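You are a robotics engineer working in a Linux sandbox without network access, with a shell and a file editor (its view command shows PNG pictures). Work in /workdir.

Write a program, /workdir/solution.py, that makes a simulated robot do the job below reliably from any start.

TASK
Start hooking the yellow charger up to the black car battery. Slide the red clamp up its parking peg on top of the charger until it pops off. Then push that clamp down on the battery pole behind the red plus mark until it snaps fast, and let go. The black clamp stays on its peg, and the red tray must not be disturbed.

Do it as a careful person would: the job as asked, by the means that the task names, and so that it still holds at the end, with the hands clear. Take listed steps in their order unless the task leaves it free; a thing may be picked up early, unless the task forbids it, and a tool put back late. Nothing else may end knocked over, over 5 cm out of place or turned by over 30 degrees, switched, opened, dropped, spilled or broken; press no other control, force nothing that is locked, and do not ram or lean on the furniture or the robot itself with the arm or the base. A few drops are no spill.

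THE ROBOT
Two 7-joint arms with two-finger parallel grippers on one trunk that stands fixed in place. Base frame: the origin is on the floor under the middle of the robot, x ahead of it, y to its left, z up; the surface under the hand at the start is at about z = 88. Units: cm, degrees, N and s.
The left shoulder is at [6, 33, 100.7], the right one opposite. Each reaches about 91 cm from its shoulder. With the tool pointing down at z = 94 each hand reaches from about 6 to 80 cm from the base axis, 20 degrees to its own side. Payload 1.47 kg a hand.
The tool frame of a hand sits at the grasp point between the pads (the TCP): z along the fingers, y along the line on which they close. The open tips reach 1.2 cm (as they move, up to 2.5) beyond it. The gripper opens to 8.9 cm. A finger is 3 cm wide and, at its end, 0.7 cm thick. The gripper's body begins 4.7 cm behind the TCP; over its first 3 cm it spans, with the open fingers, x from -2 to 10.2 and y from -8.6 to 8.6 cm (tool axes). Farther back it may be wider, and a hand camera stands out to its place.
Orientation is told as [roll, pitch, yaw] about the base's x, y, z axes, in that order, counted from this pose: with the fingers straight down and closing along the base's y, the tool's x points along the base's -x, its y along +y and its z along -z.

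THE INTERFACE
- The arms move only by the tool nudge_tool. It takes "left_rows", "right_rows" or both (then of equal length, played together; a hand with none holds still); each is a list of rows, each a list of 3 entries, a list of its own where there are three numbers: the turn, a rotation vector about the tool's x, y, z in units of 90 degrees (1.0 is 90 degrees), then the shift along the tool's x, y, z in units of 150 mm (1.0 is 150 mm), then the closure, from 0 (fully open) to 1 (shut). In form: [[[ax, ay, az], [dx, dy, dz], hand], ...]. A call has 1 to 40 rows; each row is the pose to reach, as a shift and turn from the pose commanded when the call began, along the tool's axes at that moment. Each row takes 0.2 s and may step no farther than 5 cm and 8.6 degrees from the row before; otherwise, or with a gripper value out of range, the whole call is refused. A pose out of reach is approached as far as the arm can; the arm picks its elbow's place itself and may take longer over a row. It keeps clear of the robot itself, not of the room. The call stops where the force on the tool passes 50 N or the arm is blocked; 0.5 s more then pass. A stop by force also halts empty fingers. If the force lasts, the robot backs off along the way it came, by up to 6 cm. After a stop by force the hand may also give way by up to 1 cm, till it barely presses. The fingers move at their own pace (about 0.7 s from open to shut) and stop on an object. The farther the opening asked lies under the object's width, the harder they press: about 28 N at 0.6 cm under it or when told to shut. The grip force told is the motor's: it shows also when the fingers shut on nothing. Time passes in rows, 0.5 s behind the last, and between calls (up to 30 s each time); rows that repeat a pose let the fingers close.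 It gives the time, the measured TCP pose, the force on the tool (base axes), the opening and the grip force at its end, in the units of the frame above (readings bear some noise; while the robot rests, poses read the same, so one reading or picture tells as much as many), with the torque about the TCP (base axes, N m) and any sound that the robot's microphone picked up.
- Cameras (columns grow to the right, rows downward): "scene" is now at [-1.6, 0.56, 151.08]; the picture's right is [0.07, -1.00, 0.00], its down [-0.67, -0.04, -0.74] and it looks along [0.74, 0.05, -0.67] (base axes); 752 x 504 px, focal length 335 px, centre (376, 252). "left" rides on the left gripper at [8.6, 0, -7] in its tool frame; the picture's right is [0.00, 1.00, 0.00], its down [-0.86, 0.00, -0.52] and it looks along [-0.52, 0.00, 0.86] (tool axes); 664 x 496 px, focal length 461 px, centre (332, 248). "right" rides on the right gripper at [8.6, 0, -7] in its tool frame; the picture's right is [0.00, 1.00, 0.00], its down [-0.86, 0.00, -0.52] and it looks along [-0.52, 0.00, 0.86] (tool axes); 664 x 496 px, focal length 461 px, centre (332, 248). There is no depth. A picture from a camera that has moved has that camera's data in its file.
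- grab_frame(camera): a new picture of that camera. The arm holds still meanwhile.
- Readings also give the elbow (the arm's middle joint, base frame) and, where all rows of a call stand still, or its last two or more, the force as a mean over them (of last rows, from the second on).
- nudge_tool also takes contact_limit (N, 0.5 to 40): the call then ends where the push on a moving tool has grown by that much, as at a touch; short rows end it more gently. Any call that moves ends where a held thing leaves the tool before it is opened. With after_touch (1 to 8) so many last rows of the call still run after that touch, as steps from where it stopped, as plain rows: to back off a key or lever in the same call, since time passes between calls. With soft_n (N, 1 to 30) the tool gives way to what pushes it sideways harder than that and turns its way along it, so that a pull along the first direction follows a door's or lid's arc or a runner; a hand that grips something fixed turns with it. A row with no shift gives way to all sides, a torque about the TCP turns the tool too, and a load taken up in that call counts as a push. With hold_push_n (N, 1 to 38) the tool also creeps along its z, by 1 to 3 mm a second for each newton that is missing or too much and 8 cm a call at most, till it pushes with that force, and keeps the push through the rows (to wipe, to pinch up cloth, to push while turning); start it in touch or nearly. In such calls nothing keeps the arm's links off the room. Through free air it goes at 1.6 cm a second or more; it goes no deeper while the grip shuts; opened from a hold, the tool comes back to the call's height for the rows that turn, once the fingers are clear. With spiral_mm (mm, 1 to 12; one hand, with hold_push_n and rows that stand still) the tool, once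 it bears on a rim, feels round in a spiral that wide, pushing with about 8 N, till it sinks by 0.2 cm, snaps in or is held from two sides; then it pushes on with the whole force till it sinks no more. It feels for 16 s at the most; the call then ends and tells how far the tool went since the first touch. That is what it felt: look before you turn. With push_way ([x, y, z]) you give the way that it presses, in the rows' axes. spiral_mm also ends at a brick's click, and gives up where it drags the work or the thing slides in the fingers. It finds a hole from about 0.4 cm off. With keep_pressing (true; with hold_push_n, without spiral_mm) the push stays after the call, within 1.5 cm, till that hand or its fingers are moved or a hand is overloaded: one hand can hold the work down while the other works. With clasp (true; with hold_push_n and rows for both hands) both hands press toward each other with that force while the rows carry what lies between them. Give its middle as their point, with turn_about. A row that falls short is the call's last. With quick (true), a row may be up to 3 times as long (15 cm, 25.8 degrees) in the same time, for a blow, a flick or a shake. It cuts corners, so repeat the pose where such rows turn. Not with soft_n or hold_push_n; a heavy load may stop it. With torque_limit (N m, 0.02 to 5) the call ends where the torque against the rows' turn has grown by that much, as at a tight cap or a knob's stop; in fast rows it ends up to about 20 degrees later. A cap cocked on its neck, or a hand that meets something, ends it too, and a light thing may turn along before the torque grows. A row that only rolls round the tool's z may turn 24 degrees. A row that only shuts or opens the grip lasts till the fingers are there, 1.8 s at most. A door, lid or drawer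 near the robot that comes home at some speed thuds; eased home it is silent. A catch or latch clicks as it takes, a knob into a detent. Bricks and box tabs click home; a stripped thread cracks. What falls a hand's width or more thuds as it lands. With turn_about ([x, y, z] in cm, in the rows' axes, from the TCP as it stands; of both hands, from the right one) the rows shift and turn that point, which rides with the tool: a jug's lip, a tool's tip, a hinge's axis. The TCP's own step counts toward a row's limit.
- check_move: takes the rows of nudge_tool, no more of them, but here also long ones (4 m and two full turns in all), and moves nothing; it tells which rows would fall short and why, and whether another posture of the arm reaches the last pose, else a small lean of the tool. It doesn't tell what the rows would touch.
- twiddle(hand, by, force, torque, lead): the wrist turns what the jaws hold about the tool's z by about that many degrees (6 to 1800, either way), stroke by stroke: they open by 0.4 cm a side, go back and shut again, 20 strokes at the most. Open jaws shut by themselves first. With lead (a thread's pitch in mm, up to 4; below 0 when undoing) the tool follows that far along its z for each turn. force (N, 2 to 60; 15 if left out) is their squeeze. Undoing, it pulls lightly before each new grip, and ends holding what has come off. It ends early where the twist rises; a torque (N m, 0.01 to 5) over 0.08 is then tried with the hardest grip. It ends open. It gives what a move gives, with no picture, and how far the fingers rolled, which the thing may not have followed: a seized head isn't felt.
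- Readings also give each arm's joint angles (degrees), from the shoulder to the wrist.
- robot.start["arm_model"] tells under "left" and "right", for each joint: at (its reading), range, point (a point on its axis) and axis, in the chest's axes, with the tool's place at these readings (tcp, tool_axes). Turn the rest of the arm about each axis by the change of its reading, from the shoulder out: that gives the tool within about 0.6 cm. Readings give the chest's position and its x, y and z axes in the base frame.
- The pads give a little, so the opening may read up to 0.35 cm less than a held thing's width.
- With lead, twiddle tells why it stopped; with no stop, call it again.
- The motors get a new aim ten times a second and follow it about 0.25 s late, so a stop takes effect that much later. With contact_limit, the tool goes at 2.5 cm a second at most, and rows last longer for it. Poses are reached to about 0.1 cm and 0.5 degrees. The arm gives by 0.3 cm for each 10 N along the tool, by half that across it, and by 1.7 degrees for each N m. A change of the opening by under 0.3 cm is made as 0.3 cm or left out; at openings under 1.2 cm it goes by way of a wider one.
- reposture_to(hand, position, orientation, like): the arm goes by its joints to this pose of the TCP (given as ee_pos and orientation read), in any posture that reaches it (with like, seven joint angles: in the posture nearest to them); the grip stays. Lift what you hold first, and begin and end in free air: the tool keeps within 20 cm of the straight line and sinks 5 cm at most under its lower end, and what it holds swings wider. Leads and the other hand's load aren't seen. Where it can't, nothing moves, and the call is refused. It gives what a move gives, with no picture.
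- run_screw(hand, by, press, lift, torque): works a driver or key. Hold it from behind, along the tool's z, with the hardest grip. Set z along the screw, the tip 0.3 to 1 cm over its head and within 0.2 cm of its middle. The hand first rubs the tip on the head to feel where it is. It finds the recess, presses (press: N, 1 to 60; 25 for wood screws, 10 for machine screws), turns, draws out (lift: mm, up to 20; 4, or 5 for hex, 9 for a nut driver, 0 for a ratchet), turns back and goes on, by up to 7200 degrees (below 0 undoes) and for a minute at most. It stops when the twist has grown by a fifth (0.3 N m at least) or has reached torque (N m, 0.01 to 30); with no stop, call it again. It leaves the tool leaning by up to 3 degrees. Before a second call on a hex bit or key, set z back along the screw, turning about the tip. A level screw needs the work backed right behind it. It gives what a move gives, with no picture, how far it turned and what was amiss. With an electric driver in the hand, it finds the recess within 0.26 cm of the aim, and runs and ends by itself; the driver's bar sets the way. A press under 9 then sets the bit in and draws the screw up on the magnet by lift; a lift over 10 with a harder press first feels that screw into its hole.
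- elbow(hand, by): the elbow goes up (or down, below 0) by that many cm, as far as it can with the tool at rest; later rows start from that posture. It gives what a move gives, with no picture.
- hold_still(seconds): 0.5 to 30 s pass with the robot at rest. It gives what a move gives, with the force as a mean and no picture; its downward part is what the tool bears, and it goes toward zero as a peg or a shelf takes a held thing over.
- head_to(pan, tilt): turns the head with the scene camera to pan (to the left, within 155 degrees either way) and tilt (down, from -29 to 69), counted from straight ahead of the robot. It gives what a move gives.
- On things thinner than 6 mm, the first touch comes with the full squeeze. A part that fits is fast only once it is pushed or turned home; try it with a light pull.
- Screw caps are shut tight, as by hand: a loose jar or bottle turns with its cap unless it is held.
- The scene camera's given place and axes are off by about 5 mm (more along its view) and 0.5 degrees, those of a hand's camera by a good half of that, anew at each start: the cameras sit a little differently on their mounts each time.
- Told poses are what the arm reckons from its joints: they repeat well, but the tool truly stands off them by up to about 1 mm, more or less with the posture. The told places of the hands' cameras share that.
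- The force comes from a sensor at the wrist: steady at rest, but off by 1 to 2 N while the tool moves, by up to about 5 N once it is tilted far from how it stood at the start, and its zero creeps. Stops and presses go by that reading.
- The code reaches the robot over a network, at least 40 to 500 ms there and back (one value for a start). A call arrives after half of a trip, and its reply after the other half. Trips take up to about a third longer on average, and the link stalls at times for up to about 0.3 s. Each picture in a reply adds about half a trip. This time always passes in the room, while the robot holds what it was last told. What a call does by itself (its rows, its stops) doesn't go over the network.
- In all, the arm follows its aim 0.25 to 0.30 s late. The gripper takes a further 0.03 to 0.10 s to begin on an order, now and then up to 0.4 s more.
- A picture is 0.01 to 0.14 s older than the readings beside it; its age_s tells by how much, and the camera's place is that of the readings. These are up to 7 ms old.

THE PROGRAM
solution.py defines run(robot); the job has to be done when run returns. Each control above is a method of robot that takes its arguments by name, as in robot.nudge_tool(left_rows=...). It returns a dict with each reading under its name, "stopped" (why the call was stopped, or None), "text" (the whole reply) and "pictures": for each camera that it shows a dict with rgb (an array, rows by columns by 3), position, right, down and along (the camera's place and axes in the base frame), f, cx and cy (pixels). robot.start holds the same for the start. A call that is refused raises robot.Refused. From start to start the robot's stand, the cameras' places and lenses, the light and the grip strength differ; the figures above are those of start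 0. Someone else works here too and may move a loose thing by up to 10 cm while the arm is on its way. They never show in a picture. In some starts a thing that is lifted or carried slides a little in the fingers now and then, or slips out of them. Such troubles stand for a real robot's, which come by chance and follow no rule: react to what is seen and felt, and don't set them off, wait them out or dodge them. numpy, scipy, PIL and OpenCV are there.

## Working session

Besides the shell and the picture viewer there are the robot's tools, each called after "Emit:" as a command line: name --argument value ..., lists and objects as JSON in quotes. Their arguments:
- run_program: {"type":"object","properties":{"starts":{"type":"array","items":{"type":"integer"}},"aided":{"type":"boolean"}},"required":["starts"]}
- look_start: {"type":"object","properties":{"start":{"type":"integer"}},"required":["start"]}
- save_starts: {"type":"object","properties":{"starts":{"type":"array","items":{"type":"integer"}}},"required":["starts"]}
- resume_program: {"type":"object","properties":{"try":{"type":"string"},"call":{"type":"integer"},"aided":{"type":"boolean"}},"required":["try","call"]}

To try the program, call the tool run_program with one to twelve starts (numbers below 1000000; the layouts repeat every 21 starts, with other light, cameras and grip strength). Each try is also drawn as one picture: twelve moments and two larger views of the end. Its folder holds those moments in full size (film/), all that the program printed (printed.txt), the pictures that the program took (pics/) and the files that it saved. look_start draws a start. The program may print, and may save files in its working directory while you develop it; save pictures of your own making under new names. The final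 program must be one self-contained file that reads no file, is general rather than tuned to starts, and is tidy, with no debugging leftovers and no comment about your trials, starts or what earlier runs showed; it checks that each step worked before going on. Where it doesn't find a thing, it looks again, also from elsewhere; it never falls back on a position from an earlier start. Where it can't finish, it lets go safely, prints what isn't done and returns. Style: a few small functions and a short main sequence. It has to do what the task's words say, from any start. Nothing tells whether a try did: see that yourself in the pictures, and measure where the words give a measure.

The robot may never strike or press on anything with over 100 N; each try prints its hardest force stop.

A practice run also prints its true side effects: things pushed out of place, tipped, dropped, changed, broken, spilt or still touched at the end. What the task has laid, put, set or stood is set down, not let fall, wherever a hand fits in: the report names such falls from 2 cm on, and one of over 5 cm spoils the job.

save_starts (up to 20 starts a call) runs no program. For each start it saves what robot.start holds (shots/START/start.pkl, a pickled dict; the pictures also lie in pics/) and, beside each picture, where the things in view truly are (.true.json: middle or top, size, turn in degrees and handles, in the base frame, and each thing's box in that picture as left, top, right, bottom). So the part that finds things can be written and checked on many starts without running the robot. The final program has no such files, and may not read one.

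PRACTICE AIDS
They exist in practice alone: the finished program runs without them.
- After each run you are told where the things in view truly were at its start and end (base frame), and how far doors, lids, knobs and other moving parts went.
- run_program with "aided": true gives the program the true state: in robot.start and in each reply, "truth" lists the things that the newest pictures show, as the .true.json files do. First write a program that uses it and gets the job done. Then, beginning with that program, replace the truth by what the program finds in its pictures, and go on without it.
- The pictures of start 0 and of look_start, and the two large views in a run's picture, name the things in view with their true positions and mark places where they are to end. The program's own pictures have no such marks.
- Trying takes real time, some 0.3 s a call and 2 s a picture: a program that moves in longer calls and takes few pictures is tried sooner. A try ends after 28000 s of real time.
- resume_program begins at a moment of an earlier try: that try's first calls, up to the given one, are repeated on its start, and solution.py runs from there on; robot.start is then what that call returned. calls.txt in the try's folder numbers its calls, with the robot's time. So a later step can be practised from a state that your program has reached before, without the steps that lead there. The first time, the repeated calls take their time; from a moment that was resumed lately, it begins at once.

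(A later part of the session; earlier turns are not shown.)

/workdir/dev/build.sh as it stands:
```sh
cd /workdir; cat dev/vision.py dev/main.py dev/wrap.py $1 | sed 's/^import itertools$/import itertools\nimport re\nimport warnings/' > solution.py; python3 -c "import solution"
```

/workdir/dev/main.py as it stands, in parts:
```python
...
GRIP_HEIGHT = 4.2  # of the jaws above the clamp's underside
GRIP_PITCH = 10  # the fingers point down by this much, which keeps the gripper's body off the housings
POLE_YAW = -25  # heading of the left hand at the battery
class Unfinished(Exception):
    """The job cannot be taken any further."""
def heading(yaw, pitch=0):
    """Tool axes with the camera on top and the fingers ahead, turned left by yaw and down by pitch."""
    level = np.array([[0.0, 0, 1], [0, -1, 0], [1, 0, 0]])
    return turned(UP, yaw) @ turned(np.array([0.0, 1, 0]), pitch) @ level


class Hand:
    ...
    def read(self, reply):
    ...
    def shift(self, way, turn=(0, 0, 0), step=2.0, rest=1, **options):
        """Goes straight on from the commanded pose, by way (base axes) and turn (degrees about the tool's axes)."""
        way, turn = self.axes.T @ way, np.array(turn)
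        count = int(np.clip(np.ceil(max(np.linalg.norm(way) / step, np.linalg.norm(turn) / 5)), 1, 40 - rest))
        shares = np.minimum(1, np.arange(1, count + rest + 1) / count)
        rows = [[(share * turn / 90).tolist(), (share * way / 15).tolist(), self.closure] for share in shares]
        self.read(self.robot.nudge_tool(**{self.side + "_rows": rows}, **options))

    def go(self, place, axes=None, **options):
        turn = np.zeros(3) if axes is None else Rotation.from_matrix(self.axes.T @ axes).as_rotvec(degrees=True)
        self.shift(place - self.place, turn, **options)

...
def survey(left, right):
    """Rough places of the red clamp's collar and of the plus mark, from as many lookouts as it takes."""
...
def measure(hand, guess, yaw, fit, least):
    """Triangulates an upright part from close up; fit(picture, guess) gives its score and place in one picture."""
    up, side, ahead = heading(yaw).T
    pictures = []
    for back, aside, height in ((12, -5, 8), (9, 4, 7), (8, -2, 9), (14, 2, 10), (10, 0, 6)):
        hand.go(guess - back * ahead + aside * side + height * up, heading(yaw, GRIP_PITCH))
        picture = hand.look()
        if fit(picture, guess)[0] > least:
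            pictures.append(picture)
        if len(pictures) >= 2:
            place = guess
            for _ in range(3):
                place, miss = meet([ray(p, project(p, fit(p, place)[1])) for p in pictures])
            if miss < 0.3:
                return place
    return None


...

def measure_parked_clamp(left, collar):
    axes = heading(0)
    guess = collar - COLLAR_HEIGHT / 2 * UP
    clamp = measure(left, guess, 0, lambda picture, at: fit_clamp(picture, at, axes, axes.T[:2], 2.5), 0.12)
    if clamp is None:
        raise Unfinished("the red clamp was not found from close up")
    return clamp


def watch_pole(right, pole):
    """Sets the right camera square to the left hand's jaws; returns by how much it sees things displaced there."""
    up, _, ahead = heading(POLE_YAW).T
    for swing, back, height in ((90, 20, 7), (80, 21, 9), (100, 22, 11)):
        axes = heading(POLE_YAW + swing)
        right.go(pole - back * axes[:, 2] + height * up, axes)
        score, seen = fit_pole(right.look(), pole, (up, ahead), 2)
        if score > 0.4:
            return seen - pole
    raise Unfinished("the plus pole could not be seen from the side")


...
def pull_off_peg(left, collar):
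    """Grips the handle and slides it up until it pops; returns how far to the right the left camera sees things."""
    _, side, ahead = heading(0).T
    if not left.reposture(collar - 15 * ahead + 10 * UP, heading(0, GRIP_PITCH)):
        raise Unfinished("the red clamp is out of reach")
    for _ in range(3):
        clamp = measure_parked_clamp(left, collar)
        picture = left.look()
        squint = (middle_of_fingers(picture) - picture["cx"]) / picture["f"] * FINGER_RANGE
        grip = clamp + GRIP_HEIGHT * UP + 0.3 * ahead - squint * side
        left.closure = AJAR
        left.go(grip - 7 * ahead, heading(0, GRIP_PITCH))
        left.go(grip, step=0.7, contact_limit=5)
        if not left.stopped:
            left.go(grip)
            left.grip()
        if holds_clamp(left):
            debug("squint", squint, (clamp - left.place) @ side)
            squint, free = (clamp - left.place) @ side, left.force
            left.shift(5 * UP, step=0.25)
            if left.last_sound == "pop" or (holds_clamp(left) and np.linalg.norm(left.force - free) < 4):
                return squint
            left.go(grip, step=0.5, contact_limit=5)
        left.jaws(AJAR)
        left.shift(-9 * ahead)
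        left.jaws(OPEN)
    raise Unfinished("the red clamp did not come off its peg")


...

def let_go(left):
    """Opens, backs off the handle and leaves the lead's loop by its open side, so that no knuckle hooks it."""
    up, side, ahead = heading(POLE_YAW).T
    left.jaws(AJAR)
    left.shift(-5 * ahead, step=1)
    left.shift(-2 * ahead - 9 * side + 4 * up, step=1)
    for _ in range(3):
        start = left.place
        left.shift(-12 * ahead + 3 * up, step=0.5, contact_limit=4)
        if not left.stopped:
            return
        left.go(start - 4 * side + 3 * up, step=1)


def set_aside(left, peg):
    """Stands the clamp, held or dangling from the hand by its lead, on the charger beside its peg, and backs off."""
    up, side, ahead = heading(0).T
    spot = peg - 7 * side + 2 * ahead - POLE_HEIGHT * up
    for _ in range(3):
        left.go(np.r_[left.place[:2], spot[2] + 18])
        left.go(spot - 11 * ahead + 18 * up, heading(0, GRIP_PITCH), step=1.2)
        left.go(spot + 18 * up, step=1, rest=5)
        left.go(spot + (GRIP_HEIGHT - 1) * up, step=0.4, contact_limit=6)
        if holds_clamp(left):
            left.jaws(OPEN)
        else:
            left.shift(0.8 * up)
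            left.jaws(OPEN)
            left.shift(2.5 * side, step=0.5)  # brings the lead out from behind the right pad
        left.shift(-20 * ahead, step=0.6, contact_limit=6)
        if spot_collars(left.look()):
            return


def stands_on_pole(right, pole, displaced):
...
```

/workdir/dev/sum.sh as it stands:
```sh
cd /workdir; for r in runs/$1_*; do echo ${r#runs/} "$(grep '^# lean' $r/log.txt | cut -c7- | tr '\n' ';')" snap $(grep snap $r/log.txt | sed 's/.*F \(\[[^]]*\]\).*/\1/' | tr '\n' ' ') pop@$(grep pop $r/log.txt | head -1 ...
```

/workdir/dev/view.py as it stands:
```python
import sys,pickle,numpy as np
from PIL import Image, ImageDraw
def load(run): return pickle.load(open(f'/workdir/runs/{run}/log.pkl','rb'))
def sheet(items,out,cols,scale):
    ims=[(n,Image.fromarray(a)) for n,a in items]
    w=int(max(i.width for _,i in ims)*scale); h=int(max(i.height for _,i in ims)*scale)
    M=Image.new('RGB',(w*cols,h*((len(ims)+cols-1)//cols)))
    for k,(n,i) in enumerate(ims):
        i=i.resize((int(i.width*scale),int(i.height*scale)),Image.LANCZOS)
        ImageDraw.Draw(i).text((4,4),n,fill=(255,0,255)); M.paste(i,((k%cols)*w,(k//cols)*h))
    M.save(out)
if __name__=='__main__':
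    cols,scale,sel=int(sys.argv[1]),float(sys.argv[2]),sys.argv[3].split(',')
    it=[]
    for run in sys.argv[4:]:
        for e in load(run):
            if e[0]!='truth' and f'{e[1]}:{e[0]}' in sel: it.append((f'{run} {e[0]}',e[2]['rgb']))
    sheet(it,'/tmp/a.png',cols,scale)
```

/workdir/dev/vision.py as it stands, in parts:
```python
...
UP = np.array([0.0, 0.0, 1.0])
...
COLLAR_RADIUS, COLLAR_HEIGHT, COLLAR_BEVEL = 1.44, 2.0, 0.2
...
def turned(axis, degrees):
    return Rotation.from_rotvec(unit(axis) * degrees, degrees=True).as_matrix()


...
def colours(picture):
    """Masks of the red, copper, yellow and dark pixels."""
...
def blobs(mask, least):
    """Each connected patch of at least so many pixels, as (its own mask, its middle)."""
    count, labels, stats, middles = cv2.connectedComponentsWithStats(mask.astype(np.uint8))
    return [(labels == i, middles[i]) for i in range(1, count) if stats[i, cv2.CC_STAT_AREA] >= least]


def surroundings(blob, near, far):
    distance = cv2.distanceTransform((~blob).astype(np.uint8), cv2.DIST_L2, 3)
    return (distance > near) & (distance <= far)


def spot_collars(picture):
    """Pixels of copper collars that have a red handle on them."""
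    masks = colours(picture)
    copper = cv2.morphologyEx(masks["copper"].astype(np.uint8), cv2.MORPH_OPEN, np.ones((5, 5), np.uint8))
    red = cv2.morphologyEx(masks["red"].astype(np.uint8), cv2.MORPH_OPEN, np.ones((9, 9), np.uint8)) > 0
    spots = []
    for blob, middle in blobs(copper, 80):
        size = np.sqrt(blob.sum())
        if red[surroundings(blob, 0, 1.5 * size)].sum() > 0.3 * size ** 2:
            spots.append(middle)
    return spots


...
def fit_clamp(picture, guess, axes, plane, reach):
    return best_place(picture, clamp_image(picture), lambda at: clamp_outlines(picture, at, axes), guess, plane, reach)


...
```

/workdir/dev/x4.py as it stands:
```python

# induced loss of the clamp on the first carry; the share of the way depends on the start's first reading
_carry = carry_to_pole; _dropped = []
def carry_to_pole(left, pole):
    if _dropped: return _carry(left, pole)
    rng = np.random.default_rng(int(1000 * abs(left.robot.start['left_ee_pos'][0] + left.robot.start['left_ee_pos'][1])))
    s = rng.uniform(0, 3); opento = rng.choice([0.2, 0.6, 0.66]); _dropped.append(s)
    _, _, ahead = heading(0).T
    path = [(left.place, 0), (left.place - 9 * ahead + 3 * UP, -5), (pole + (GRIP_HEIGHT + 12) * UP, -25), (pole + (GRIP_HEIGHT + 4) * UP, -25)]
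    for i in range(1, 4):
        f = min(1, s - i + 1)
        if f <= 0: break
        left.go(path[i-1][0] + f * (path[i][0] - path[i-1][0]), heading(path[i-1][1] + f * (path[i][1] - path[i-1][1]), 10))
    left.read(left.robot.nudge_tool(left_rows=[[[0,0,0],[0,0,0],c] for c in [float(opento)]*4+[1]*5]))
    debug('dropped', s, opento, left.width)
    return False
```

View /tmp/a.png

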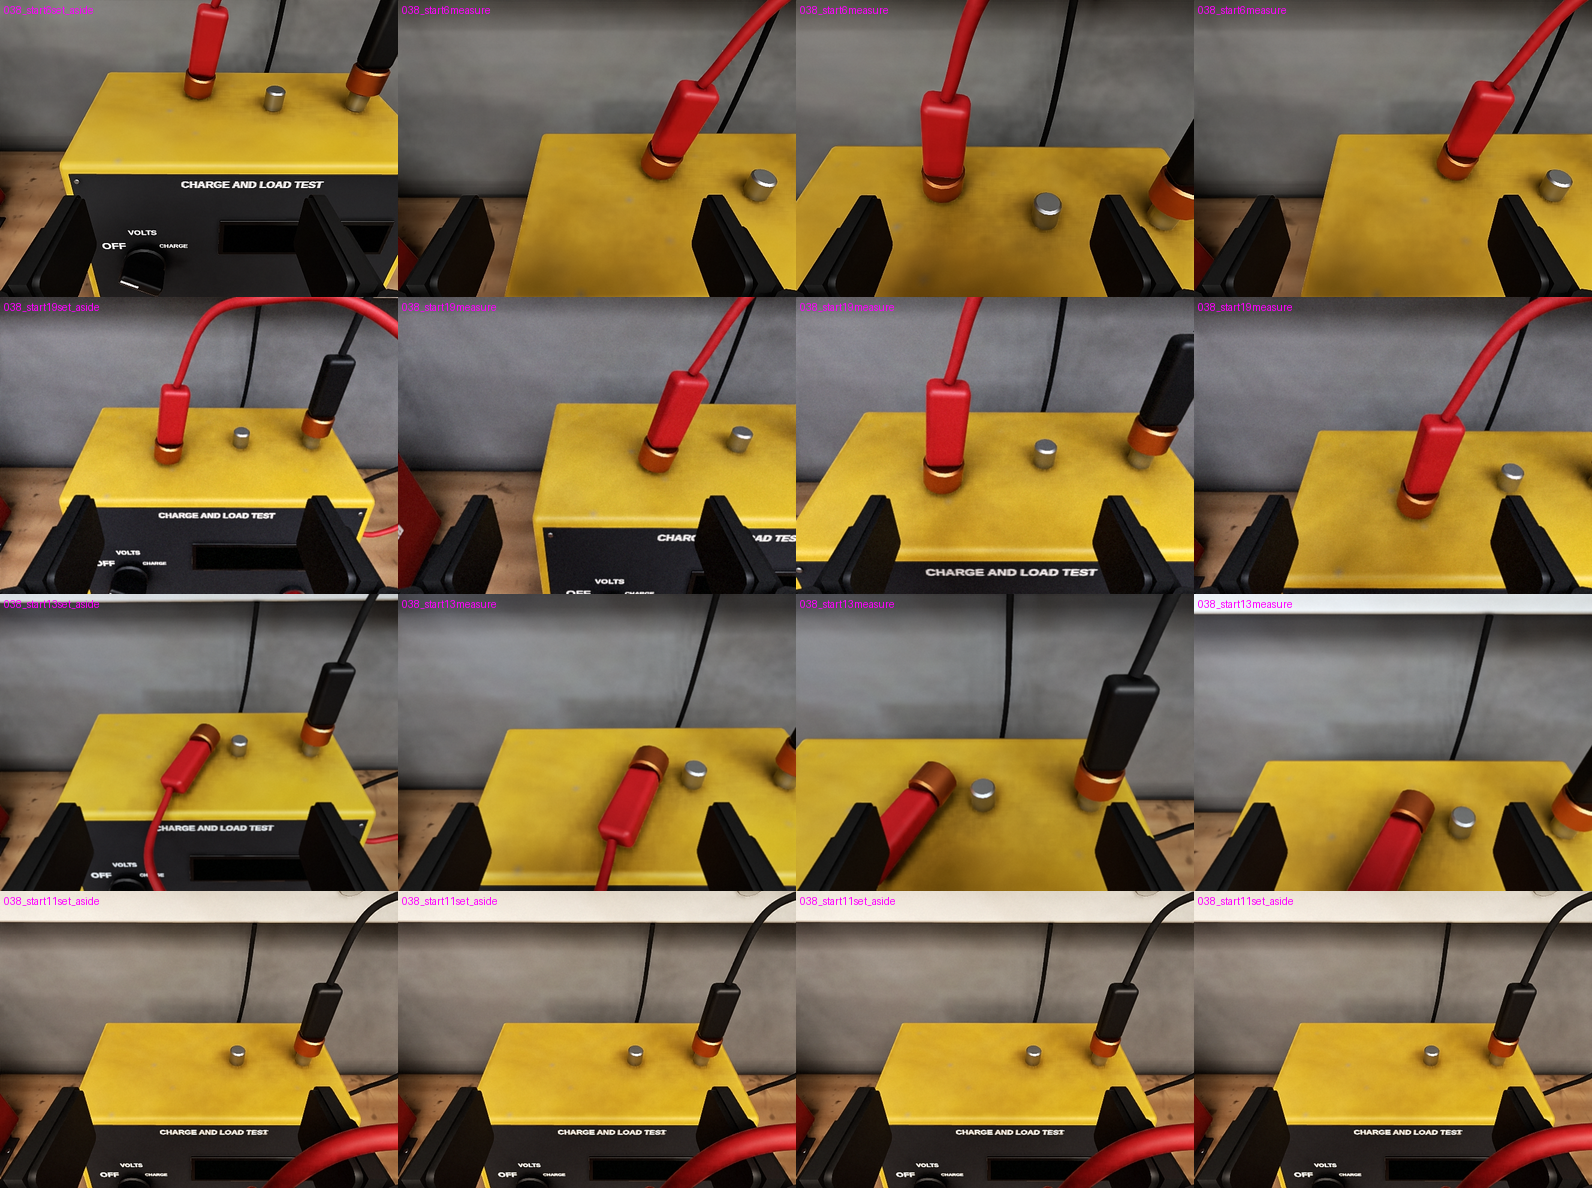

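```bash
cd /workdir && cat > dev/t5.py <<'E'
import sys,glob,pickle; sys.path.insert(0,'dev')
import numpy as np
from vision import *
rows=[]
for d in sorted(glob.glob('runs/01[56]_*')+glob.glob('runs/024_*')+glob.glob('runs/03[3458]_*')):
    try: L=pickle.load(open(d+'/log.pkl','rb'))
    except Exception as e: continue
    for e in L:
        if e[0] not in('survey','set_aside'): continue
        p=e[2]; masks=colours(p)
        copper = cv2.morphologyEx(masks["copper"].astype(np.uint8), cv2.MORPH_OPEN, np.ones((5, 5), np.uint8))
        red = cv2.morphologyEx(masks["red"].astype(np.uint8), cv2.MORPH_OPEN, np.ones((9, 9), np.uint8)) > 0
        for blob,m in blobs(copper,80):
            size=np.sqrt(blob.sum())
            f=[red[surroundings(blob,0,k*size)].sum()/size**2 for k in (1.5,1.0,0.7)]
            if f[0]>0.1: rows.append((d[5:],e[0],e[1],m.round().tolist(),round(size),*np.round(f,2).tolist()))
print(len(rows))
for r in sorted(rows,key=lambda r:r[-1])[:25]: print(r)
print(np.percentile([r[-1] for r in rows],[10,25,50,90]))
E
python3 dev/t5.py
```

```text
201
('034_start5', 'survey', 'right', [95.0, 214.0], 21, 0.24, 0.0, 0.0)
('035_start9', 'survey', 'right', [129.0, 220.0], 21, 0.21, 0.04, 0.0)
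('038_start11', 'survey', 'left', [538.0, 286.0], 23, 0.28, 0.0, 0.0)
('038_start11', 'survey', 'left', [606.0, 372.0], 27, 1.63, 0.28, 0.0)
('038_start13', 'survey', 'right', [20.0, 208.0], 22, 0.34, 0.34, 0.34)
('038_start14', 'survey', 'right', [10.0, 211.0], 18, 0.6, 0.49, 0.36)
('035_start8', 'survey', 'right', [11.0, 220.0], 20, 0.84, 0.6, 0.42)
('035_start6', 'survey', 'right', [13.0, 223.0], 20, 1.2, 0.78, 0.51)
('038_start16', 'survey', 'right', [36.0, 185.0], 16, 1.6, 0.93, 0.55)
('015_start23', 'survey', 'right', [42.0, 165.0], 19, 1.49, 0.92, 0.57)
('035_start4', 'survey', 'right', [28.0, 206.0], 19, 1.52, 0.92, 0.57)
('015_start26', 'survey', 'right', [32.0, 205.0], 21, 1.56, 0.95, 0.58)
('034_start1', 'survey', 'right', [16.0, 202.0], 20, 1.27, 0.86, 0.58)
('038_start19', 'survey', 'right', [30.0, 208.0], 22, 1.56, 0.95, 0.58)
('024_start46', 'survey', 'right', [64.0, 191.0], 19, 1.58, 0.96, 0.59)
('034_start3', 'survey', 'right', [23.0, 227.0], 22, 1.48, 0.95, 0.59)
('038_start12', 'survey', 'right', [48.0, 198.0], 18, 1.58, 0.95, 0.59)
('015_start32', 'survey', 'right', [33.0, 206.0], 22, 1.59, 0.98, 0.6)
('034_start0', 'survey', 'right', [23.0, 225.0], 21, 1.53, 0.95, 0.6)
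('034_start5', 'survey', 'right', [35.0, 206.0], 21, 1.59, 0.98, 0.6)
('035_start10', 'survey', 'right', [21.0, 200.0], 20, 1.53, 0.94, 0.6)
('035_start2', 'survey', 'right', [30.0, 205.0], 22, 1.57, 0.97, 0.6)
('038_start18', 'survey', 'right', [31.0, 196.0], 18, 1.53, 0.94, 0.6)
('015_start30', 'survey', 'right', [69.0, 213.0], 21, 1.59, 0.98, 0.61)
('034_start0', 'survey', 'left', [316.0, 308.0], 23, 1.69, 1.02, 0.61)
[0.6  0.64 0.67 0.77]
```

```bash
cd /workdir && python3 - <<'E'
s=open('dev/vision.py').read()
def rep(a,b):
    global s
    assert s.count(a)==1,(s.count(a),a)
    s=s.replace(a,b)
rep("red[surroundings(blob, 0, 1.5 * size)].sum() > 0.3 * size ** 2","red[surroundings(blob, 0, 0.7 * size)].sum() > 0.2 * size ** 2")
open('dev/vision.py','w').write(s)
s=open('dev/main.py').read()
i=s.index('def measure_parked_clamp'); j=s.index('def watch_pole')
s=s[:i]+'''def measure_parked_clamp(left, collar):
    """The underside of the clamp; off its peg it may lean a little."""
    up, side, ahead = heading(0).T

    def fit(picture, at):
        fits = [fit_clamp(picture, at, turned(ahead, lean) @ heading(0), (up, side), 2.5) for lean in (0, -10, 10)]
        return max(fits, key=lambda found: found[0])

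    clamp = measure(left, collar - COLLAR_HEIGHT / 2 * up, 0, fit, 0.15)
    if clamp is None:
        raise Unfinished("the red clamp was not found standing on the charger")
    return clamp


'''+s[j:]
rep('''    for _ in range(3):
        clamp = measure_parked_clamp(left, collar)
''','''    for higher in (0, 0.7, 1.4):
        clamp = measure_parked_clamp(left, collar)
''')
rep("grip = clamp + GRIP_HEIGHT * UP + 0.3 * ahead","grip = clamp + (GRIP_HEIGHT + higher) * UP + 0.3 * ahead")
rep('''def let_go(left):
''','''def let_go(left, pole):
''')
rep('''    left.shift(-5 * ahead, step=1)
''','''    left.go(pole + GRIP_HEIGHT * up - 5 * ahead, heading(POLE_YAW, GRIP_PITCH), step=0.7)
''')
rep('''            break
        set_aside(left, peg)
        collar, mark = survey(left, right)
    else:
        raise Unfinished("the red clamp did not snap on the plus pole")
    let_go(left)
    if left.last_sound != "snap" or not stands_on_pole(right, pole, displaced):
        raise Unfinished("the red clamp did not stay on the plus pole")
    right.shift(-8 * right.axes[:, 2] + 8 * UP)
''','''            let_go(left, pole)
        if left.last_sound == "snap":
            break
        set_aside(left, peg)
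        collar, mark = survey(left, right)
        if np.linalg.norm(collar - peg) > 16:
            raise Unfinished("the red clamp has fallen")
    if left.last_sound != "snap" or not stands_on_pole(right, pole, displaced):
        raise Unfinished("the red clamp is not fast on the plus pole")
    right.shift(-8 * right.axes[:, 2] + 8 * UP)
''')
open('dev/main.py','w').write(s)
E
sh dev/build.sh dev/x4.py
```

```text
(no output)
```

Emit:
run_program --starts '[6,11,13,16,19,20,21,22,23,24]' --aided true

```text
start 6: the program ran to its end; ended at 181 s after 80 calls; force stops 0; side effects: none; picture: runs/039_start6/film.png
truly, at the start (base frame, cm): plus clamp peg middle [79.6, 12.0, 108.0], turned -90.0 degrees; battery plus pole middle [68.6, -21.0, 106.5], turned -90.0 degrees; minus clamp middle [79.6, 4.0, 113.3], turned -90.0 degrees; parts tray middle [42.6, 32.0, 89.5], turned -86.0 degrees
truly, at the end (base frame, cm): plus clamp peg middle [79.6, 12.0, 108.0], turned -90.0 degrees; battery plus pole middle [68.6, -21.0, 106.5], turned -90.0 degrees; minus clamp middle [79.6, 4.0, 113.3], turned -90.0 degrees; parts tray middle [42.6, 32.0, 89.5], turned -86.0 degrees; plus lead middle [67.4, -18.2, 109.5]; plus clamp middle [68.6, -21.0, 111.8], turned -115.0 degrees; minus lead middle [82.1, -8.1, 112.9]; charger mode switch middle [68.0, 24.0, 97.5], turned to 0.0 degrees (shut 0.0, open 120.0); spray can middle [80.3, -33.4, 157.7], turned -90.0 degrees
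truly, parts that move: charger mode switch turns from 0 (shut) to 120 (open) degrees: 0 at the start, 0 to 0 on the way, 0 at the end; load test key slides from 0 (shut) to 4 (open) mm: -0 at the start, -0 to -0 on the way, -0 at the end; ignition key slides from 0 (shut) to 4 (open) mm: -0 at the start, -0 to -0 on the way, -0 at the end; chamber air valve turns from 0 (shut) to 90 (open) degrees: -0 at the start, -0 to -0 on the way, -0 at the end; spark chamber hood turns from 0 (shut) to 88 (open) degrees: -0 at the start, -0 to -0 on the way, -0 at the end
The red clamp is fast on the plus pole.

start 11: the program ran to its end; ended at 215 s after 92 calls; force stops 0; side effects: none; picture: runs/039_start11/film.png
truly, at the start (base frame, cm): plus clamp peg middle [79.6, 17.0, 108.0], turned -90.0 degrees; battery plus pole middle [68.6, -16.0, 106.5], turned -90.0 degrees; minus clamp middle [79.6, 9.0, 113.3], turned -90.0 degrees; parts tray middle [42.6, 37.0, 89.5], turned -86.0 degrees
truly, at the end (base frame, cm): plus clamp peg middle [79.6, 17.0, 108.0], turned -90.0 degrees; battery plus pole middle [68.6, -16.0, 106.5], turned -90.0 degrees; minus clamp middle [79.6, 9.0, 113.3], turned -90.0 degrees; parts tray middle [42.6, 37.0, 89.5], turned -86.0 degrees; plus lead middle [67.8, -13.5, 109.4]; plus clamp middle [68.6, -16.0, 111.8], turned -115.0 degrees; minus lead middle [82.1, -3.1, 112.9]; charger mode switch middle [68.0, 29.0, 97.5], turned to 0.0 degrees (shut 0.0, open 120.0)
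truly, parts that move: charger mode switch turns from 0 (shut) to 120 (open) degrees: 0 at the start, 0 to 0 on the way, 0 at the end; load test key slides from 0 (shut) to 4 (open) mm: -0 at the start, -0 to -0 on the way, -0 at the end; ignition key slides from 0 (shut) to 4 (open) mm: -0 at the start, -0 to -0 on the way, -0 at the end; spark chamber hood turns from 0 (shut) to 88 (open) degrees: -0 at the start, -0 to -0 on the way, -0 at the end; chamber air valve turns from 0 (shut) to 90 (open) degrees: -0 at the start, -0 to -0 on the way, -0 at the end
The red clamp is fast on the plus pole.

start 13: the program ran to its end; ended at 196 s after 94 calls; force stops 0; side effects: none; picture: runs/039_start13/film.png
truly, at the start (base frame, cm): plus clamp peg middle [79.6, 17.0, 108.0], turned -90.0 degrees; battery plus pole middle [68.6, -16.0, 106.5], turned -90.0 degrees; minus clamp middle [79.6, 9.0, 113.3], turned -90.0 degrees; parts tray middle [42.6, 37.0, 89.5], turned -86.0 degrees
truly, at the end (base frame, cm): plus clamp peg middle [79.6, 17.0, 108.0], turned -90.0 degrees; battery plus pole middle [68.6, -16.0, 106.5], turned -90.0 degrees; minus clamp middle [79.6, 9.0, 113.3], turned -90.0 degrees; parts tray middle [42.6, 37.0, 89.5], turned -86.0 degrees; plus lead middle [67.4, -13.1, 109.5]; plus clamp middle [68.6, -16.0, 111.8], turned -114.0 degrees; minus lead middle [82.1, -3.1, 112.9]; load test key middle [67.7, 11.0, 94.2], slid to -0.0 (shut 0.0, open 0.4); charger mode switch middle [68.0, 29.0, 97.5], turned to 0.0 degrees (shut 0.0, open 120.0); spray can middle [80.9, -37.3, 157.7], turned -86.0 degrees; spray can middle [80.9, -45.6, 157.7], turned -93.0 degrees; spray can middle [80.3, -28.4, 157.7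], turned -90.0 degrees
truly, parts that move: charger mode switch turns from 0 (shut) to 120 (open) degrees: 0 at the start, 0 to 0 on the way, 0 at the end; load test key slides from 0 (shut) to 4 (open) mm: -0 at the start, -0 to -0 on the way, -0 at the end; ignition key slides from 0 (shut) to 4 (open) mm: -0 at the start, -0 to -0 on the way, -0 at the end; spark chamber hood turns from 0 (shut) to 88 (open) degrees: -0 at the start, -0 to -0 on the way, -0 at the end; chamber air valve turns from 0 (shut) to 90 (open) degrees: -0 at the start, -0 to -0 on the way, -0 at the end
The red clamp is fast on the plus pole.

start 16: the program ran to its end; ended at 179 s after 79 calls; force stops 0; side effects: none; picture: runs/039_start16/film.png
truly, at the start (base frame, cm): plus clamp peg middle [84.6, 17.0, 108.0], turned -90.0 degrees; battery plus pole middle [73.6, -16.0, 106.5], turned -90.0 degrees; minus clamp middle [84.6, 9.0, 113.3], turned -90.0 degrees; parts tray middle [47.6, 37.0, 89.5], turned -86.0 degrees
truly, at the end (base frame, cm): plus clamp peg middle [84.6, 17.0, 108.0], turned -90.0 degrees; battery plus pole middle [73.6, -16.0, 106.5], turned -90.0 degrees; minus clamp middle [84.6, 9.0, 113.3], turned -90.0 degrees; parts tray middle [47.6, 37.0, 89.5], turned -86.0 degrees; plus lead middle [71.9, -12.9, 109.4]; plus clamp middle [73.6, -16.0, 111.8], turned -115.0 degrees; minus lead middle [87.1, -3.1, 112.9]; charger mode switch middle [73.0, 29.0, 97.5], turned to 0.0 degrees (shut 0.0, open 120.0)
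truly, parts that move: charger mode switch turns from 0 (shut) to 120 (open) degrees: 0 at the start, 0 to 0 on the way, 0 at the end; load test key slides from 0 (shut) to 4 (open) mm: -0 at the start, -0 to -0 on the way, -0 at the end; ignition key slides from 0 (shut) to 4 (open) mm: -0 at the start, -0 to -0 on the way, -0 at the end; spark chamber hood turns from 0 (shut) to 88 (open) degrees: -0 at the start, -0 to -0 on the way, -0 at the end; chamber air valve turns from 0 (shut) to 90 (open) degrees: -0 at the start, -0 to -0 on the way, -0 at the end
The red clamp is fast on the plus pole.

start 19: the program ran to its end; ended at 154 s after 81 calls; force stops 0; side effects: none; picture: runs/039_start19/film.png
truly, at the start (base frame, cm): plus clamp peg middle [79.6, 17.0, 108.0], turned -90.0 degrees; battery plus pole middle [68.6, -16.0, 106.5], turned -90.0 degrees; minus clamp middle [79.6, 9.0, 113.3], turned -90.0 degrees; parts tray middle [42.6, 37.0, 89.5], turned -86.0 degrees
truly, at the end (base frame, cm): plus clamp peg middle [79.6, 17.0, 108.0], turned -90.0 degrees; battery plus pole middle [68.6, -16.0, 106.5], turned -90.0 degrees; minus clamp middle [79.6, 9.0, 113.3], turned -90.0 degrees; parts tray middle [42.6, 37.0, 89.5], turned -86.0 degrees; plus lead middle [67.9, -13.8, 109.3]; plus clamp middle [68.6, -16.0, 111.8], turned -110.0 degrees; minus lead middle [82.1, -3.1, 112.9]; charger mode switch middle [68.0, 29.0, 97.5], turned to 0.0 degrees (shut 0.0, open 120.0)
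truly, parts that move: charger mode switch turns from 0 (shut) to 120 (open) degrees: 0 at the start, 0 to 0 on the way, 0 at the end; load test key slides from 0 (shut) to 4 (open) mm: -0 at the start, -0 to -0 on the way, -0 at the end; ignition key slides from 0 (shut) to 4 (open) mm: -0 at the start, -0 to -0 on the way, -0 at the end; chamber air valve turns from 0 (shut) to 90 (open) degrees: -0 at the start, -0 to -0 on the way, -0 at the end; spark chamber hood turns from 0 (shut) to 88 (open) degrees: -0 at the start, -0 to -0 on the way, -0 at the end
The red clamp is fast on the plus pole.

start 20: the program ran to its end; ended at 310 s after 139 calls; force stops 0; side effects: none; picture: runs/039_start20/film.png
truly, at the start (base frame, cm): plus clamp peg middle [79.6, 17.0, 108.0], turned -90.0 degrees; battery plus pole middle [68.6, -16.0, 106.5], turned -90.0 degrees; minus clamp middle [79.6, 9.0, 113.3], turned -90.0 degrees; parts tray middle [42.6, 37.0, 89.5], turned -86.0 degrees
truly, at the end (base frame, cm): plus clamp peg middle [79.6, 17.0, 108.0], turned -90.0 degrees; battery plus pole middle [68.6, -16.0, 106.5], turned -90.0 degrees; minus clamp middle [79.6, 9.0, 113.3], turned -90.0 degrees; parts tray middle [42.6, 37.0, 89.5], turned -86.0 degrees; plus lead middle [67.9, -13.6, 109.3]; plus clamp middle [68.6, -16.0, 111.8], turned -115.0 degrees; minus lead middle [82.1, -3.1, 112.9]; charger mode switch middle [68.0, 29.0, 97.5], turned to 0.0 degrees (shut 0.0, open 120.0)
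truly, parts that move: charger mode switch turns from 0 (shut) to 120 (open) degrees: 0 at the start, 0 to 0 on the way, 0 at the end; load test key slides from 0 (shut) to 4 (open) mm: -0 at the start, -0 to -0 on the way, -0 at the end; ignition key slides from 0 (shut) to 4 (open) mm: -0 at the start, -0 to -0 on the way, -0 at the end; spark chamber hood turns from 0 (shut) to 88 (open) degrees: -0 at the start, -0 to -0 on the way, -0 at the end; chamber air valve turns from 0 (shut) to 90 (open) degrees: -0 at the start, -0 to -0 on the way, -0 at the end
The red clamp is fast on the plus pole.

start 21: the program ran to its end; ended at 231 s after 118 calls; force stops 0; side effects: none; picture: runs/039_start21/film.png
truly, at the start (base frame, cm): plus clamp peg middle [79.6, 12.0, 108.0], turned -90.0 degrees; battery plus pole middle [68.6, -21.0, 106.5], turned -90.0 degrees; minus clamp middle [79.6, 4.0, 113.3], turned -90.0 degrees; parts tray middle [42.6, 32.0, 89.5], turned -86.0 degrees; chamber air valve middle [59.0, 60.4, 101.8], turned to -0.0 degrees (shut 0.0, open 90.0)
truly, at the end (base frame, cm): plus clamp peg middle [79.6, 12.0, 108.0], turned -90.0 degrees; battery plus pole middle [68.6, -21.0, 106.5], turned -90.0 degrees; minus clamp middle [79.6, 4.0, 113.3], turned -90.0 degrees; parts tray middle [42.6, 32.0, 89.5], turned -86.0 degrees; plus lead middle [67.9, -18.5, 109.2]; plus clamp middle [68.6, -21.0, 111.8], turned -115.0 degrees; minus lead middle [82.1, -8.1, 112.9]; charger mode switch middle [68.0, 24.0, 97.5], turned to 0.0 degrees (shut 0.0, open 120.0)
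truly, parts that move: chamber air valve turns from 0 (shut) to 90 (open) degrees: -0 at the start, -0 to -0 on the way, -0 at the end; charger mode switch turns from 0 (shut) to 120 (open) degrees: 0 at the start, 0 to 0 on the way, 0 at the end; load test key slides from 0 (shut) to 4 (open) mm: -0 at the start, -0 to -0 on the way, -0 at the end; ignition key slides from 0 (shut) to 4 (open) mm: -0 at the start, -0 to -0 on the way, -0 at the end; spark chamber hood turns from 0 (shut) to 88 (open) degrees: -0 at the start, -0 to -0 on the way, -0 at the end
The red clamp is fast on the plus pole.

start 22: the program ran to its end; ended at 199 s after 86 calls; force stops 0; side effects: none; picture: runs/039_start22/film.png
truly, at the start (base frame, cm): battery plus pole middle [73.6, -16.0, 106.5], turned -90.0 degrees; minus clamp middle [84.6, 9.0, 113.3], turned -90.0 degrees; parts tray middle [47.6, 37.0, 89.5], turned -86.0 degrees
truly, at the end (base frame, cm): plus clamp peg middle [84.6, 17.0, 108.0], turned -90.0 degrees; battery plus pole middle [73.6, -16.0, 106.5], turned -90.0 degrees; minus clamp middle [84.6, 9.0, 113.3], turned -90.0 degrees; parts tray middle [47.6, 37.0, 89.5], turned -86.0 degrees; plus lead middle [72.7, -13.5, 109.6]; plus clamp middle [73.6, -16.0, 111.8], turned -115.0 degrees; minus lead middle [87.1, -3.1, 112.9]; load test key middle [72.7, 11.0, 94.2], slid to -0.0 (shut 0.0, open 0.4); charger mode switch middle [73.0, 29.0, 97.5], turned to 0.0 degrees (shut 0.0, open 120.0); spray can middle [85.3, -28.4, 157.7], turned -90.0 degrees
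truly, parts that move: charger mode switch turns from 0 (shut) to 120 (open) degrees: 0 at the start, 0 to 0 on the way, 0 at the end; load test key slides from 0 (shut) to 4 (open) mm: -0 at the start, -0 to -0 on the way, -0 at the end; ignition key slides from 0 (shut) to 4 (open) mm: -0 at the start, -0 to -0 on the way, -0 at the end; spark chamber hood turns from 0 (shut) to 88 (open) degrees: -0 at the start, -0 to -0 on the way, -0 at the end; chamber air valve turns from 0 (shut) to 90 (open) degrees: -0 at the start, -0 to -0 on the way, -0 at the end
The red clamp is fast on the plus pole.

start 23: the program ran to its end; ended at 191 s after 85 calls; force stops 0; side effects: none; picture: runs/039_start23/film.png
truly, at the start (base frame, cm): plus clamp peg middle [79.6, 17.0, 108.0], turned -90.0 degrees; battery plus pole middle [68.6, -16.0, 106.5], turned -90.0 degrees; minus clamp middle [79.6, 9.0, 113.3], turned -90.0 degrees; parts tray middle [42.6, 37.0, 89.5], turned -86.0 degrees
truly, at the end (base frame, cm): plus clamp peg middle [79.6, 17.0, 108.0], turned -90.0 degrees; battery plus pole middle [68.6, -16.0, 106.5], turned -90.0 degrees; minus clamp middle [79.6, 9.0, 113.3], turned -90.0 degrees; parts tray middle [42.6, 37.0, 89.5], turned -86.0 degrees; plus lead middle [68.0, -13.7, 109.2]; plus clamp middle [68.6, -16.0, 111.8], turned -111.0 degrees; minus lead middle [82.1, -3.1, 112.9]; load test key middle [67.7, 11.0, 94.2], slid to -0.0 (shut 0.0, open 0.4); charger mode switch middle [68.0, 29.0, 97.5], turned to 0.0 degrees (shut 0.0, open 120.0)
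truly, parts that move: charger mode switch turns from 0 (shut) to 120 (open) degrees: 0 at the start, 0 to 0 on the way, 0 at the end; load test key slides from 0 (shut) to 4 (open) mm: -0 at the start, -0 to -0 on the way, -0 at the end; ignition key slides from 0 (shut) to 4 (open) mm: -0 at the start, -0 to -0 on the way, -0 at the end; spark chamber hood turns from 0 (shut) to 88 (open) degrees: -0 at the start, -0 to -0 on the way, -0 at the end; chamber air valve turns from 0 (shut) to 90 (open) degrees: -0 at the start, -0 to -0 on the way, -0 at the end
The red clamp is fast on the plus pole.

start 24: the program ran to its end; ended at 206 s after 94 calls; force stops 0; side effects: none; picture: runs/039_start24/film.png
truly, at the start (base frame, cm): battery plus pole middle [68.6, -21.0, 106.5], turned -90.0 degrees; minus clamp middle [79.6, 4.0, 113.3], turned -90.0 degrees; parts tray middle [42.6, 32.0, 89.5], turned -86.0 degrees; chamber air valve middle [59.0, 60.4, 101.8], turned to -0.0 degrees (shut 0.0, open 90.0)
truly, at the end (base frame, cm): plus clamp peg middle [79.6, 12.0, 108.0], turned -90.0 degrees; battery plus pole middle [68.6, -21.0, 106.5], turned -90.0 degrees; minus clamp middle [79.6, 4.0, 113.3], turned -90.0 degrees; parts tray middle [42.6, 32.0, 89.5], turned -86.0 degrees; plus lead middle [67.7, -18.3, 109.5]; plus clamp middle [68.6, -21.0, 111.8], turned -115.0 degrees; minus lead middle [82.1, -8.1, 112.9]; load test key middle [67.7, 6.0, 94.2], slid to -0.0 (shut 0.0, open 0.4); charger mode switch middle [68.0, 24.0, 97.5], turned to 0.0 degrees (shut 0.0, open 120.0); spray can middle [80.9, -42.3, 157.7], turned -86.0 degrees; spray can middle [80.9, -50.6, 157.7], turned -93.0 degrees; spray can middle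 [80.3, -33.4, 157.7], turned -90.0 degrees
truly, parts that move: chamber air valve turns from 0 (shut) to 90 (open) degrees: -0 at the start, -0 to -0 on the way, -0 at the end; charger mode switch turns from 0 (shut) to 120 (open) degrees: 0 at the start, 0 to 0 on the way, 0 at the end; load test key slides from 0 (shut) to 4 (open) mm: -0 at the start, -0 to -0 on the way, -0 at the end; ignition key slides from 0 (shut) to 4 (open) mm: -0 at the start, -0 to -0 on the way, -0 at the end
The red clamp is fast on the plus pole.
```

```bash
cd /workdir && for s in 6 11 13 16 19 20 21 22 23 24; do echo "== $s: $(grep -E '^# (drop|lean|touch|stands)|heard' runs/039_start$s/log.txt | sed 's/.*heard: /!/; s/^# //' | tr '\n' ';')"; done; grep -A60 -m1 'carry_to' runs/039_start20/log.txt | cut -c1-135 | head -50; python3 dev/view.py 4 0.6 right:straighten 039_start20 039_start21
```

```text
== 6: !pop'];dropped 0.71 0.66 2.65;lean 0.25 [-4.64 -0.    0.56] 5.5;lean 0.28 [-4.51 -0.    0.14] -0.75;touch [ 0.5   0.05 -0.03];!snap', 'stopped in row 3 (left hand): the arm was blocked; the commanded pose is now the measured one'];stands 0.41 [ 0.5  -0.   -0.04];
== 11: !pop'];dropped 0.73 0.2 0.58;lean 0.35 [-4.5  -0.   -0.24] 0.0;touch [ 0.23 -0.   -0.03];!snap'];stands 0.4 [0.5  0.   0.04];
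== 13: !pop'];dropped 0.52 0.6 0.59;lean 0.3 [-6.75  0.    1.14] 14.5;lean 0.22 [-6.84  0.   -0.49] 0.0;touch [ 0.6  -0.04  0.01];!snap'];stands 0.4 [ 0.4  -0.    0.06];
== 16: !pop'];dropped 0.84 0.66 2.55;lean 0.25 [-4.3   0.    0.51] 6.25;lean 0.26 [-3.81  0.    0.08] 0.75;touch [1.09 0.04 0.05];!snap'];stands 0.4 [ 0.76 -0.    0.1 ];
== 19: !pop'];dropped 0.1 0.66 0.0;lean 0.27 [-4.2   0.   -0.31] 0.75;touch [0.56 0.01 0.02];!snap'];stands 0.4 [ 0.34 -0.    0.06];
== 20: !pop'];dropped 0.74 0.66 0.0;lean 0.2 [-6.21  0.    0.69] 40.0;lean 0.18 [-5.99 -0.   -1.96] -20.0;lean 0.17 [-7.54  0.   -0.08] 16.75;lean 0.21 [-6.03  0.   -1.76] -17.5;lean 0.31 [-5.  -0.  -0.5] 0.0;touch [ 0.32  0.04 -0.03];!snap'];stands 0.39 [ 0.44  0.   -0.02];
== 21: !pop'];dropped 0.1 0.66 2.63;lean 0.27 [-4.36 -0.   -0.12] 0.0;touch [ 0.28 -0.02 -0.08];lean 0.3 [-4.38 -0.   -0.22] 0.0;touch [ 0.07 -0.01 -0.02];lean 0.31 [-4.36 -0.   -0.22] 0.0;touch [0.37 0.16 0.03];!snap'];stands 0.4 [ 0.32 -0.    0.06];
== 22: !pop'];dropped 2.94 0.66 3.04;lean 0.32 [-4.56 -0.    0.2 ] 5.5;lean 0.34 [-4.64  0.   -0.17] 1.5;touch [ 0.47  0.02 -0.04];!snap'];stands 0.39 [ 0.42 -0.   -0.02];
== 23: !pop'];dropped 2.46 0.2 0.0;lean 0.24 [-4.44  0.   -0.36] 0.0;touch [ 0.38 -0.07 -0.  ];!snap'];stands 0.38 [ 0.42 -0.    0.06];
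== 24: !pop'];dropped 0.6 0.2 0.6;lean 0.32 [-4.61  0.    0.14] 4.75;lean 0.32 [-4.52  0.   -0.24] 0.75;touch [0.78 0.   0.02];!snap'];stands 0.41 [0.56 0.   0.04];
24 carry_to_pol l 50.9 [73.31, 16.89, 119.97] F [-0.4, -1.6, -2.4] w 2.55 [-3.4, 9.8, 0.1] T [0.07, -0.21, 0.22] q [29, 14, -4, 102, 54
25 carry_to_pol l 54.4 [73.33, 16.86, 119.96] F [-0.5, -1.4, -1.3] w 0.0 [-3.4, 9.7, 0.2] T [0.09, -0.24, 0.2] q [29, 14, -4, 102, 53, 
# dropped 0.74 0.66 0.0
26 set_aside l 56.7 [73.36, 16.97, 123.61] F [-0.5, -1.6, -2.5] w 0.0 [-3.4, 9.9, 0.2] T [0.11, -0.24, 0.22] q [38, 14, -13, 92, 77, -2
27 set_aside l 59.1 [70.94, 24.1, 123.62] F [-0.4, -2.0, -2.8] w 0.0 [-0.2, 10.1, -0.2] T [0.14, -0.24, 0.23] q [31, 5, -11, 107, 60, -
28 set_aside l 63.2 [81.87, 24.12, 123.77] F [-0.6, -1.9, -2.8] w 0.0 [-0.3, 10.0, -0.2] T [0.13, -0.27, 0.22] q [41, 30, -36, 78, 69, 
29 set_aside l 68.3 [81.86, 24.27, 116.54] F [-0.3, -1.3, -0.3] w 0.0 [-0.4, 10.3, -0.5] T [0.01, -0.15, 0.15] q [2, 29, 19, 86, 50, -2
30 set_aside l 69.6 [81.92, 24.11, 117.36] F [-0.5, -1.8, -1.1] w 0.0 [-0.4, 10.1, -0.4] T [0.04, -0.21, 0.22] q [4, 29, 17, 85, 53, -2
31 set_aside l 72.0 [81.91, 24.12, 117.34] F [-0.7, -1.5, -1.5] w 8.88 [-0.2, 10.1, -0.4] T [0.05, -0.23, 0.21] q [4, 29, 16, 85, 53, -
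32 set_aside l 74.3 [81.93, 21.59, 117.38] F [-0.5, -1.2, -1.4] w 8.88 [-0.3, 10.2, -0.4] T [0.04, -0.22, 0.19] q [11, 30, 11, 81, 60, 
33 set_aside l 83.5 [61.92, 21.66, 117.29] F [-0.6, -1.4, -1.3] w 8.88 [-0.3, 10.2, -0.4] T [0.04, -0.2, 0.21] q [1, -6, 24, 133, 46, -
35 survey r 87.8 [50.01, -25.94, 124.01] F [-0.1, -0.6, -0.1] w 8.88 [14.9, -0.0, -0.0] T [-0.01, -0.03, 0.09] q [21, -38, -15, 157, -1
37 survey l 91.0 [53.99, 22.0, 123.95] F [-0.9, -1.6, -1.4] w 8.88 [-11.8, 0.1, 0.1] T [-0.04, -0.2, 0.27] q [15, -25, 0, 150, 6, -34, 
39 survey l 93.2 [54.01, -3.13, 121.95] F [-0.9, -1.2, -1.7] w 8.88 [-32.0, 0.0, -0.2] T [-0.14, -0.21, 0.24] q [30, -1, 12, 130, 16, -
41 survey l 95.9 [54.01, 3.9, 122.01] F [-1.0, -1.9, -1.6] w 8.88 [-0.2, -0.1, -0.0] T [0.0, -0.22, 0.3] q [38, 7, 19, 114, 69, -64, -5
43 measure l 99.3 [60.25, -9.24, 114.84] F [-0.8, -1.2, -1.4] w 8.88 [-24.6, 10.1, 0.2] T [-0.05, -0.2, 0.22] q [35, 19, 19, 105, 52, -
45 measure l 101.9 [59.08, -18.85, 113.81] F [-0.6, -1.3, -1.4] w 8.88 [-25.0, 10.0, -0.3] T [-0.05, -0.19, 0.22] q [48, 34, 17, 80, 67
47 watch_pole r 105.8 [59.52, -33.62, 114.26] F [-0.5, -0.2, 0.0] w 8.88 [62.0, -0.2, -0.3] T [0.0, -0.02, -0.03] q [91, -103, -69, 121
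49 pull_off_peg l 108.4 [61.81, 21.58, 116.57] F [-0.5, -1.5, -1.5] w 8.88 [0.2, 9.8, 0.0] T [0.04, -0.22, 0.23] q [21, -4, 6, 133, 47,
50 measure l 110.2 [64.92, 26.4, 113.32] F [-0.9, -1.3, -1.2] w 8.88 [-0.2, 10.3, 0.0] T [0.04, -0.2, 0.2] q [16, 0, -1, 136, 23, -38, 
52 measure l 112.9 [67.84, 17.47, 112.56] F [-0.8, -1.3, -1.3] w 8.88 [0.0, 9.8, 0.1] T [0.03, -0.19, 0.19] q [25, 11, 3, 121, 44, -42,
55 pull_off_peg l 116.3 [70.05, 21.27, 110.58] F [-0.8, -1.4, -1.2] w 5.2 [0.0, 9.9, 0.1] T [0.03, -0.19, 0.2] q [18, 14, 2, 123, 32, -
56 pull_off_peg l 120.1 [77.06, 21.25, 110.63] F [-0.7, -1.4, -1.2] w 5.2 [0.1, 9.8, 0.1] T [0.04, -0.2, 0.21] q [17, 25, 0, 106, 31, -
57 pull_off_peg l 121.4 [77.07, 21.32, 110.63] F [-0.7, -1.5, -1.1] w 5.2 [0.1, 9.8, 0.1] T [0.04, -0.17, 0.22] q [17, 25, 0, 106, 31, 
58 pull_off_peg l 126.5 [77.06, 21.39, 110.68] F [-1.0, -1.2, -0.5] w 2.85 [0.0, 9.8, 0.0] T [0.05, -0.18, 0.2] q [17, 25, 0, 106, 31, 
# squint -0.07 0.03
59 pull_off_peg l 131.7 [77.09, 21.37, 115.67] F [-0.8, -1.5, -2.3] w 2.85 [0.0, 9.7, 0.1] T [0.07, -0.21, 0.2] q [22, 21, -4, 102, 39,
# collar [ 76.86  21.49 106.49] mark [ 64.97 -18.99 104.86] pole [ 68.67 -15.91 106.6 ] squint 0.03 displaced [ 0.04 -0.02  0.44]
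60 carry_to_pol l 133.8 [68.07, 21.33, 118.58] F [-0.6, -1.6, -2.5] w 2.85 [-5.1, 10.5, -0.2] T [0.08, -0.22, 0.23] q [18, 1, 0, 123, 3
61 carry_to_pol l 139.5 [68.63, -15.88, 122.95] F [-0.3, -1.1, -2.5] w 2.85 [-25.1, 9.6, -0.2] T [-0.01, -0.17, 0.22] q [77, 43, -54, 7
62 carry_to_pol l 141.6 [68.7, -15.84, 114.9] F [-0.7, -1.0, -1.8] w 2.85 [-24.7, 10.2, -0.1] T [-0.04, -0.18, 0.22] q [70, 42, -36, 79
# lean 0.2 [-6.21  0.    0.69] 40.0
64 straighten l 146.5 [71.15, -17.05, 115.5] F [-0.3, -0.8, -1.4] w 2.85 [-24.7, 42.6, 0.8] T [0.07, -0.12, 0.12] q [52, 59, -54, 25, 4
# lean 0.18 [-5.99 -0.   -1.96] -20.0
66 straighten l 151.0 [68.53, -15.86, 116.89] F [-0.7, -0.9, -2.0] w 2.85 [-24.7, 22.6, 0.4] T [0.0, -0.2, 0.19] q [80, 46, -60, 74, 50
# lean 0.17 [-7.54  0.   -0.08] 16.75
68 straighten l 155.2 [70.66, -16.85, 117.79] F [-0.7, -0.6, -1.9] w 2.85 [-24.8, 39.3, 0.4] T [0.04, -0.18, 0.13] q [59, 54, -59, 37, 
# lean 0.21 [-6.03  0.   -1.76] -17.5
70 straighten l 159.5 [68.53, -15.81, 116.93] F [-0.7, -0.9, -1.8] w 2.85 [-24.8, 22.0, 0.2] T [0.02, -0.18, 0.2] q [80, 45, -59, 75, 4
71 set_aside l 161.4 [68.56, -15.82, 123.56] F [-0.7, -0.8, -2.8] w 2.85 [-24.8, 22.1, 0.3] T [0.04, -0.24, 0.21] q [78, 46, -66, 65, 4
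72 set_aside l 169.3 [70.76, 24.05, 123.78] F [-0.8, -1.9, -2.7] w 2.8 [0.1, 9.7, -0.2] T [0.12, -0.21, 0.23] q [81, 9, -68, 112, 40, -
73 set_aside l 173.5 [81.96, 24.16, 123.71] F [-1.0, -1.7, -2.7] w 2.8 [0.2, 9.7, -0.1] T [0.12, -0.23, 0.19] q [33, 26, -30, 87, 20, -
74 set_aside l 181.4 [81.92, 24.19, 110.98] F [-0.8, -1.8, 0.2] w 2.8 [0.1, 9.9, -0.2] T [0.06, 0.0, 0.23] q [24, 32, -18, 97, 15, -28,
75 set_aside l 183.9 [81.92, 24.23, 110.97] F [-0.6, -1.3, 1.2] w 8.88 [0.3, 9.9, -0.1] T [0.08, 0.0, 0.17] q [25, 32, -18, 97, 15, -28
76 set_aside l 185.3 [81.47, 24.22, 110.98] F [-1.3, -1.5, -0.7] w 8.88 [0.2, 10.1, -0.1] T [0.04, -0.14, 0.21] q [25, 31, -18, 99, 15,
78 survey r 189.1 [50.01, -26.0, 124.06] F [-0.2, -0.4, 0.5] w 8.88 [14.7, -0.0, 0.0] T [-0.02, 0.06, 0.06] q [21, -38, -15, 157, -11, 
80 survey l 191.8 [53.99, 21.98, 124.07] F [-1.2, -1.5, -1.4] w 8.88 [-12.1, -0.1, -0.2] T [-0.04, -0.19, 0.26] q [13, -25, 1, 150, 3, 
82 survey l 194.7 [53.98, -2.89, 121.99] F [-0.9, -1.3, -1.3] w 8.88 [-32.0, -0.0, 0.0] T [-0.1, -0.15, 0.24] q [27, -2, 14, 131, 16, -
84 survey l 198.2 [54.07, 4.01, 122.05] F [-1.1, -1.6, -1.2] w 8.88 [-0.0, 0.0, 0.0] T [0.01, -0.17, 0.24] q [36, 8, 21, 114, 69, -64, 
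86 measure l 201.5 [60.14, -9.4, 114.84] F [-0.8, -1.3, -0.9] w 8.88 [-24.9, 10.1, 0.1] T [-0.02, -0.14, 0.23] q [36, 18, 17, 106, 51, 
```

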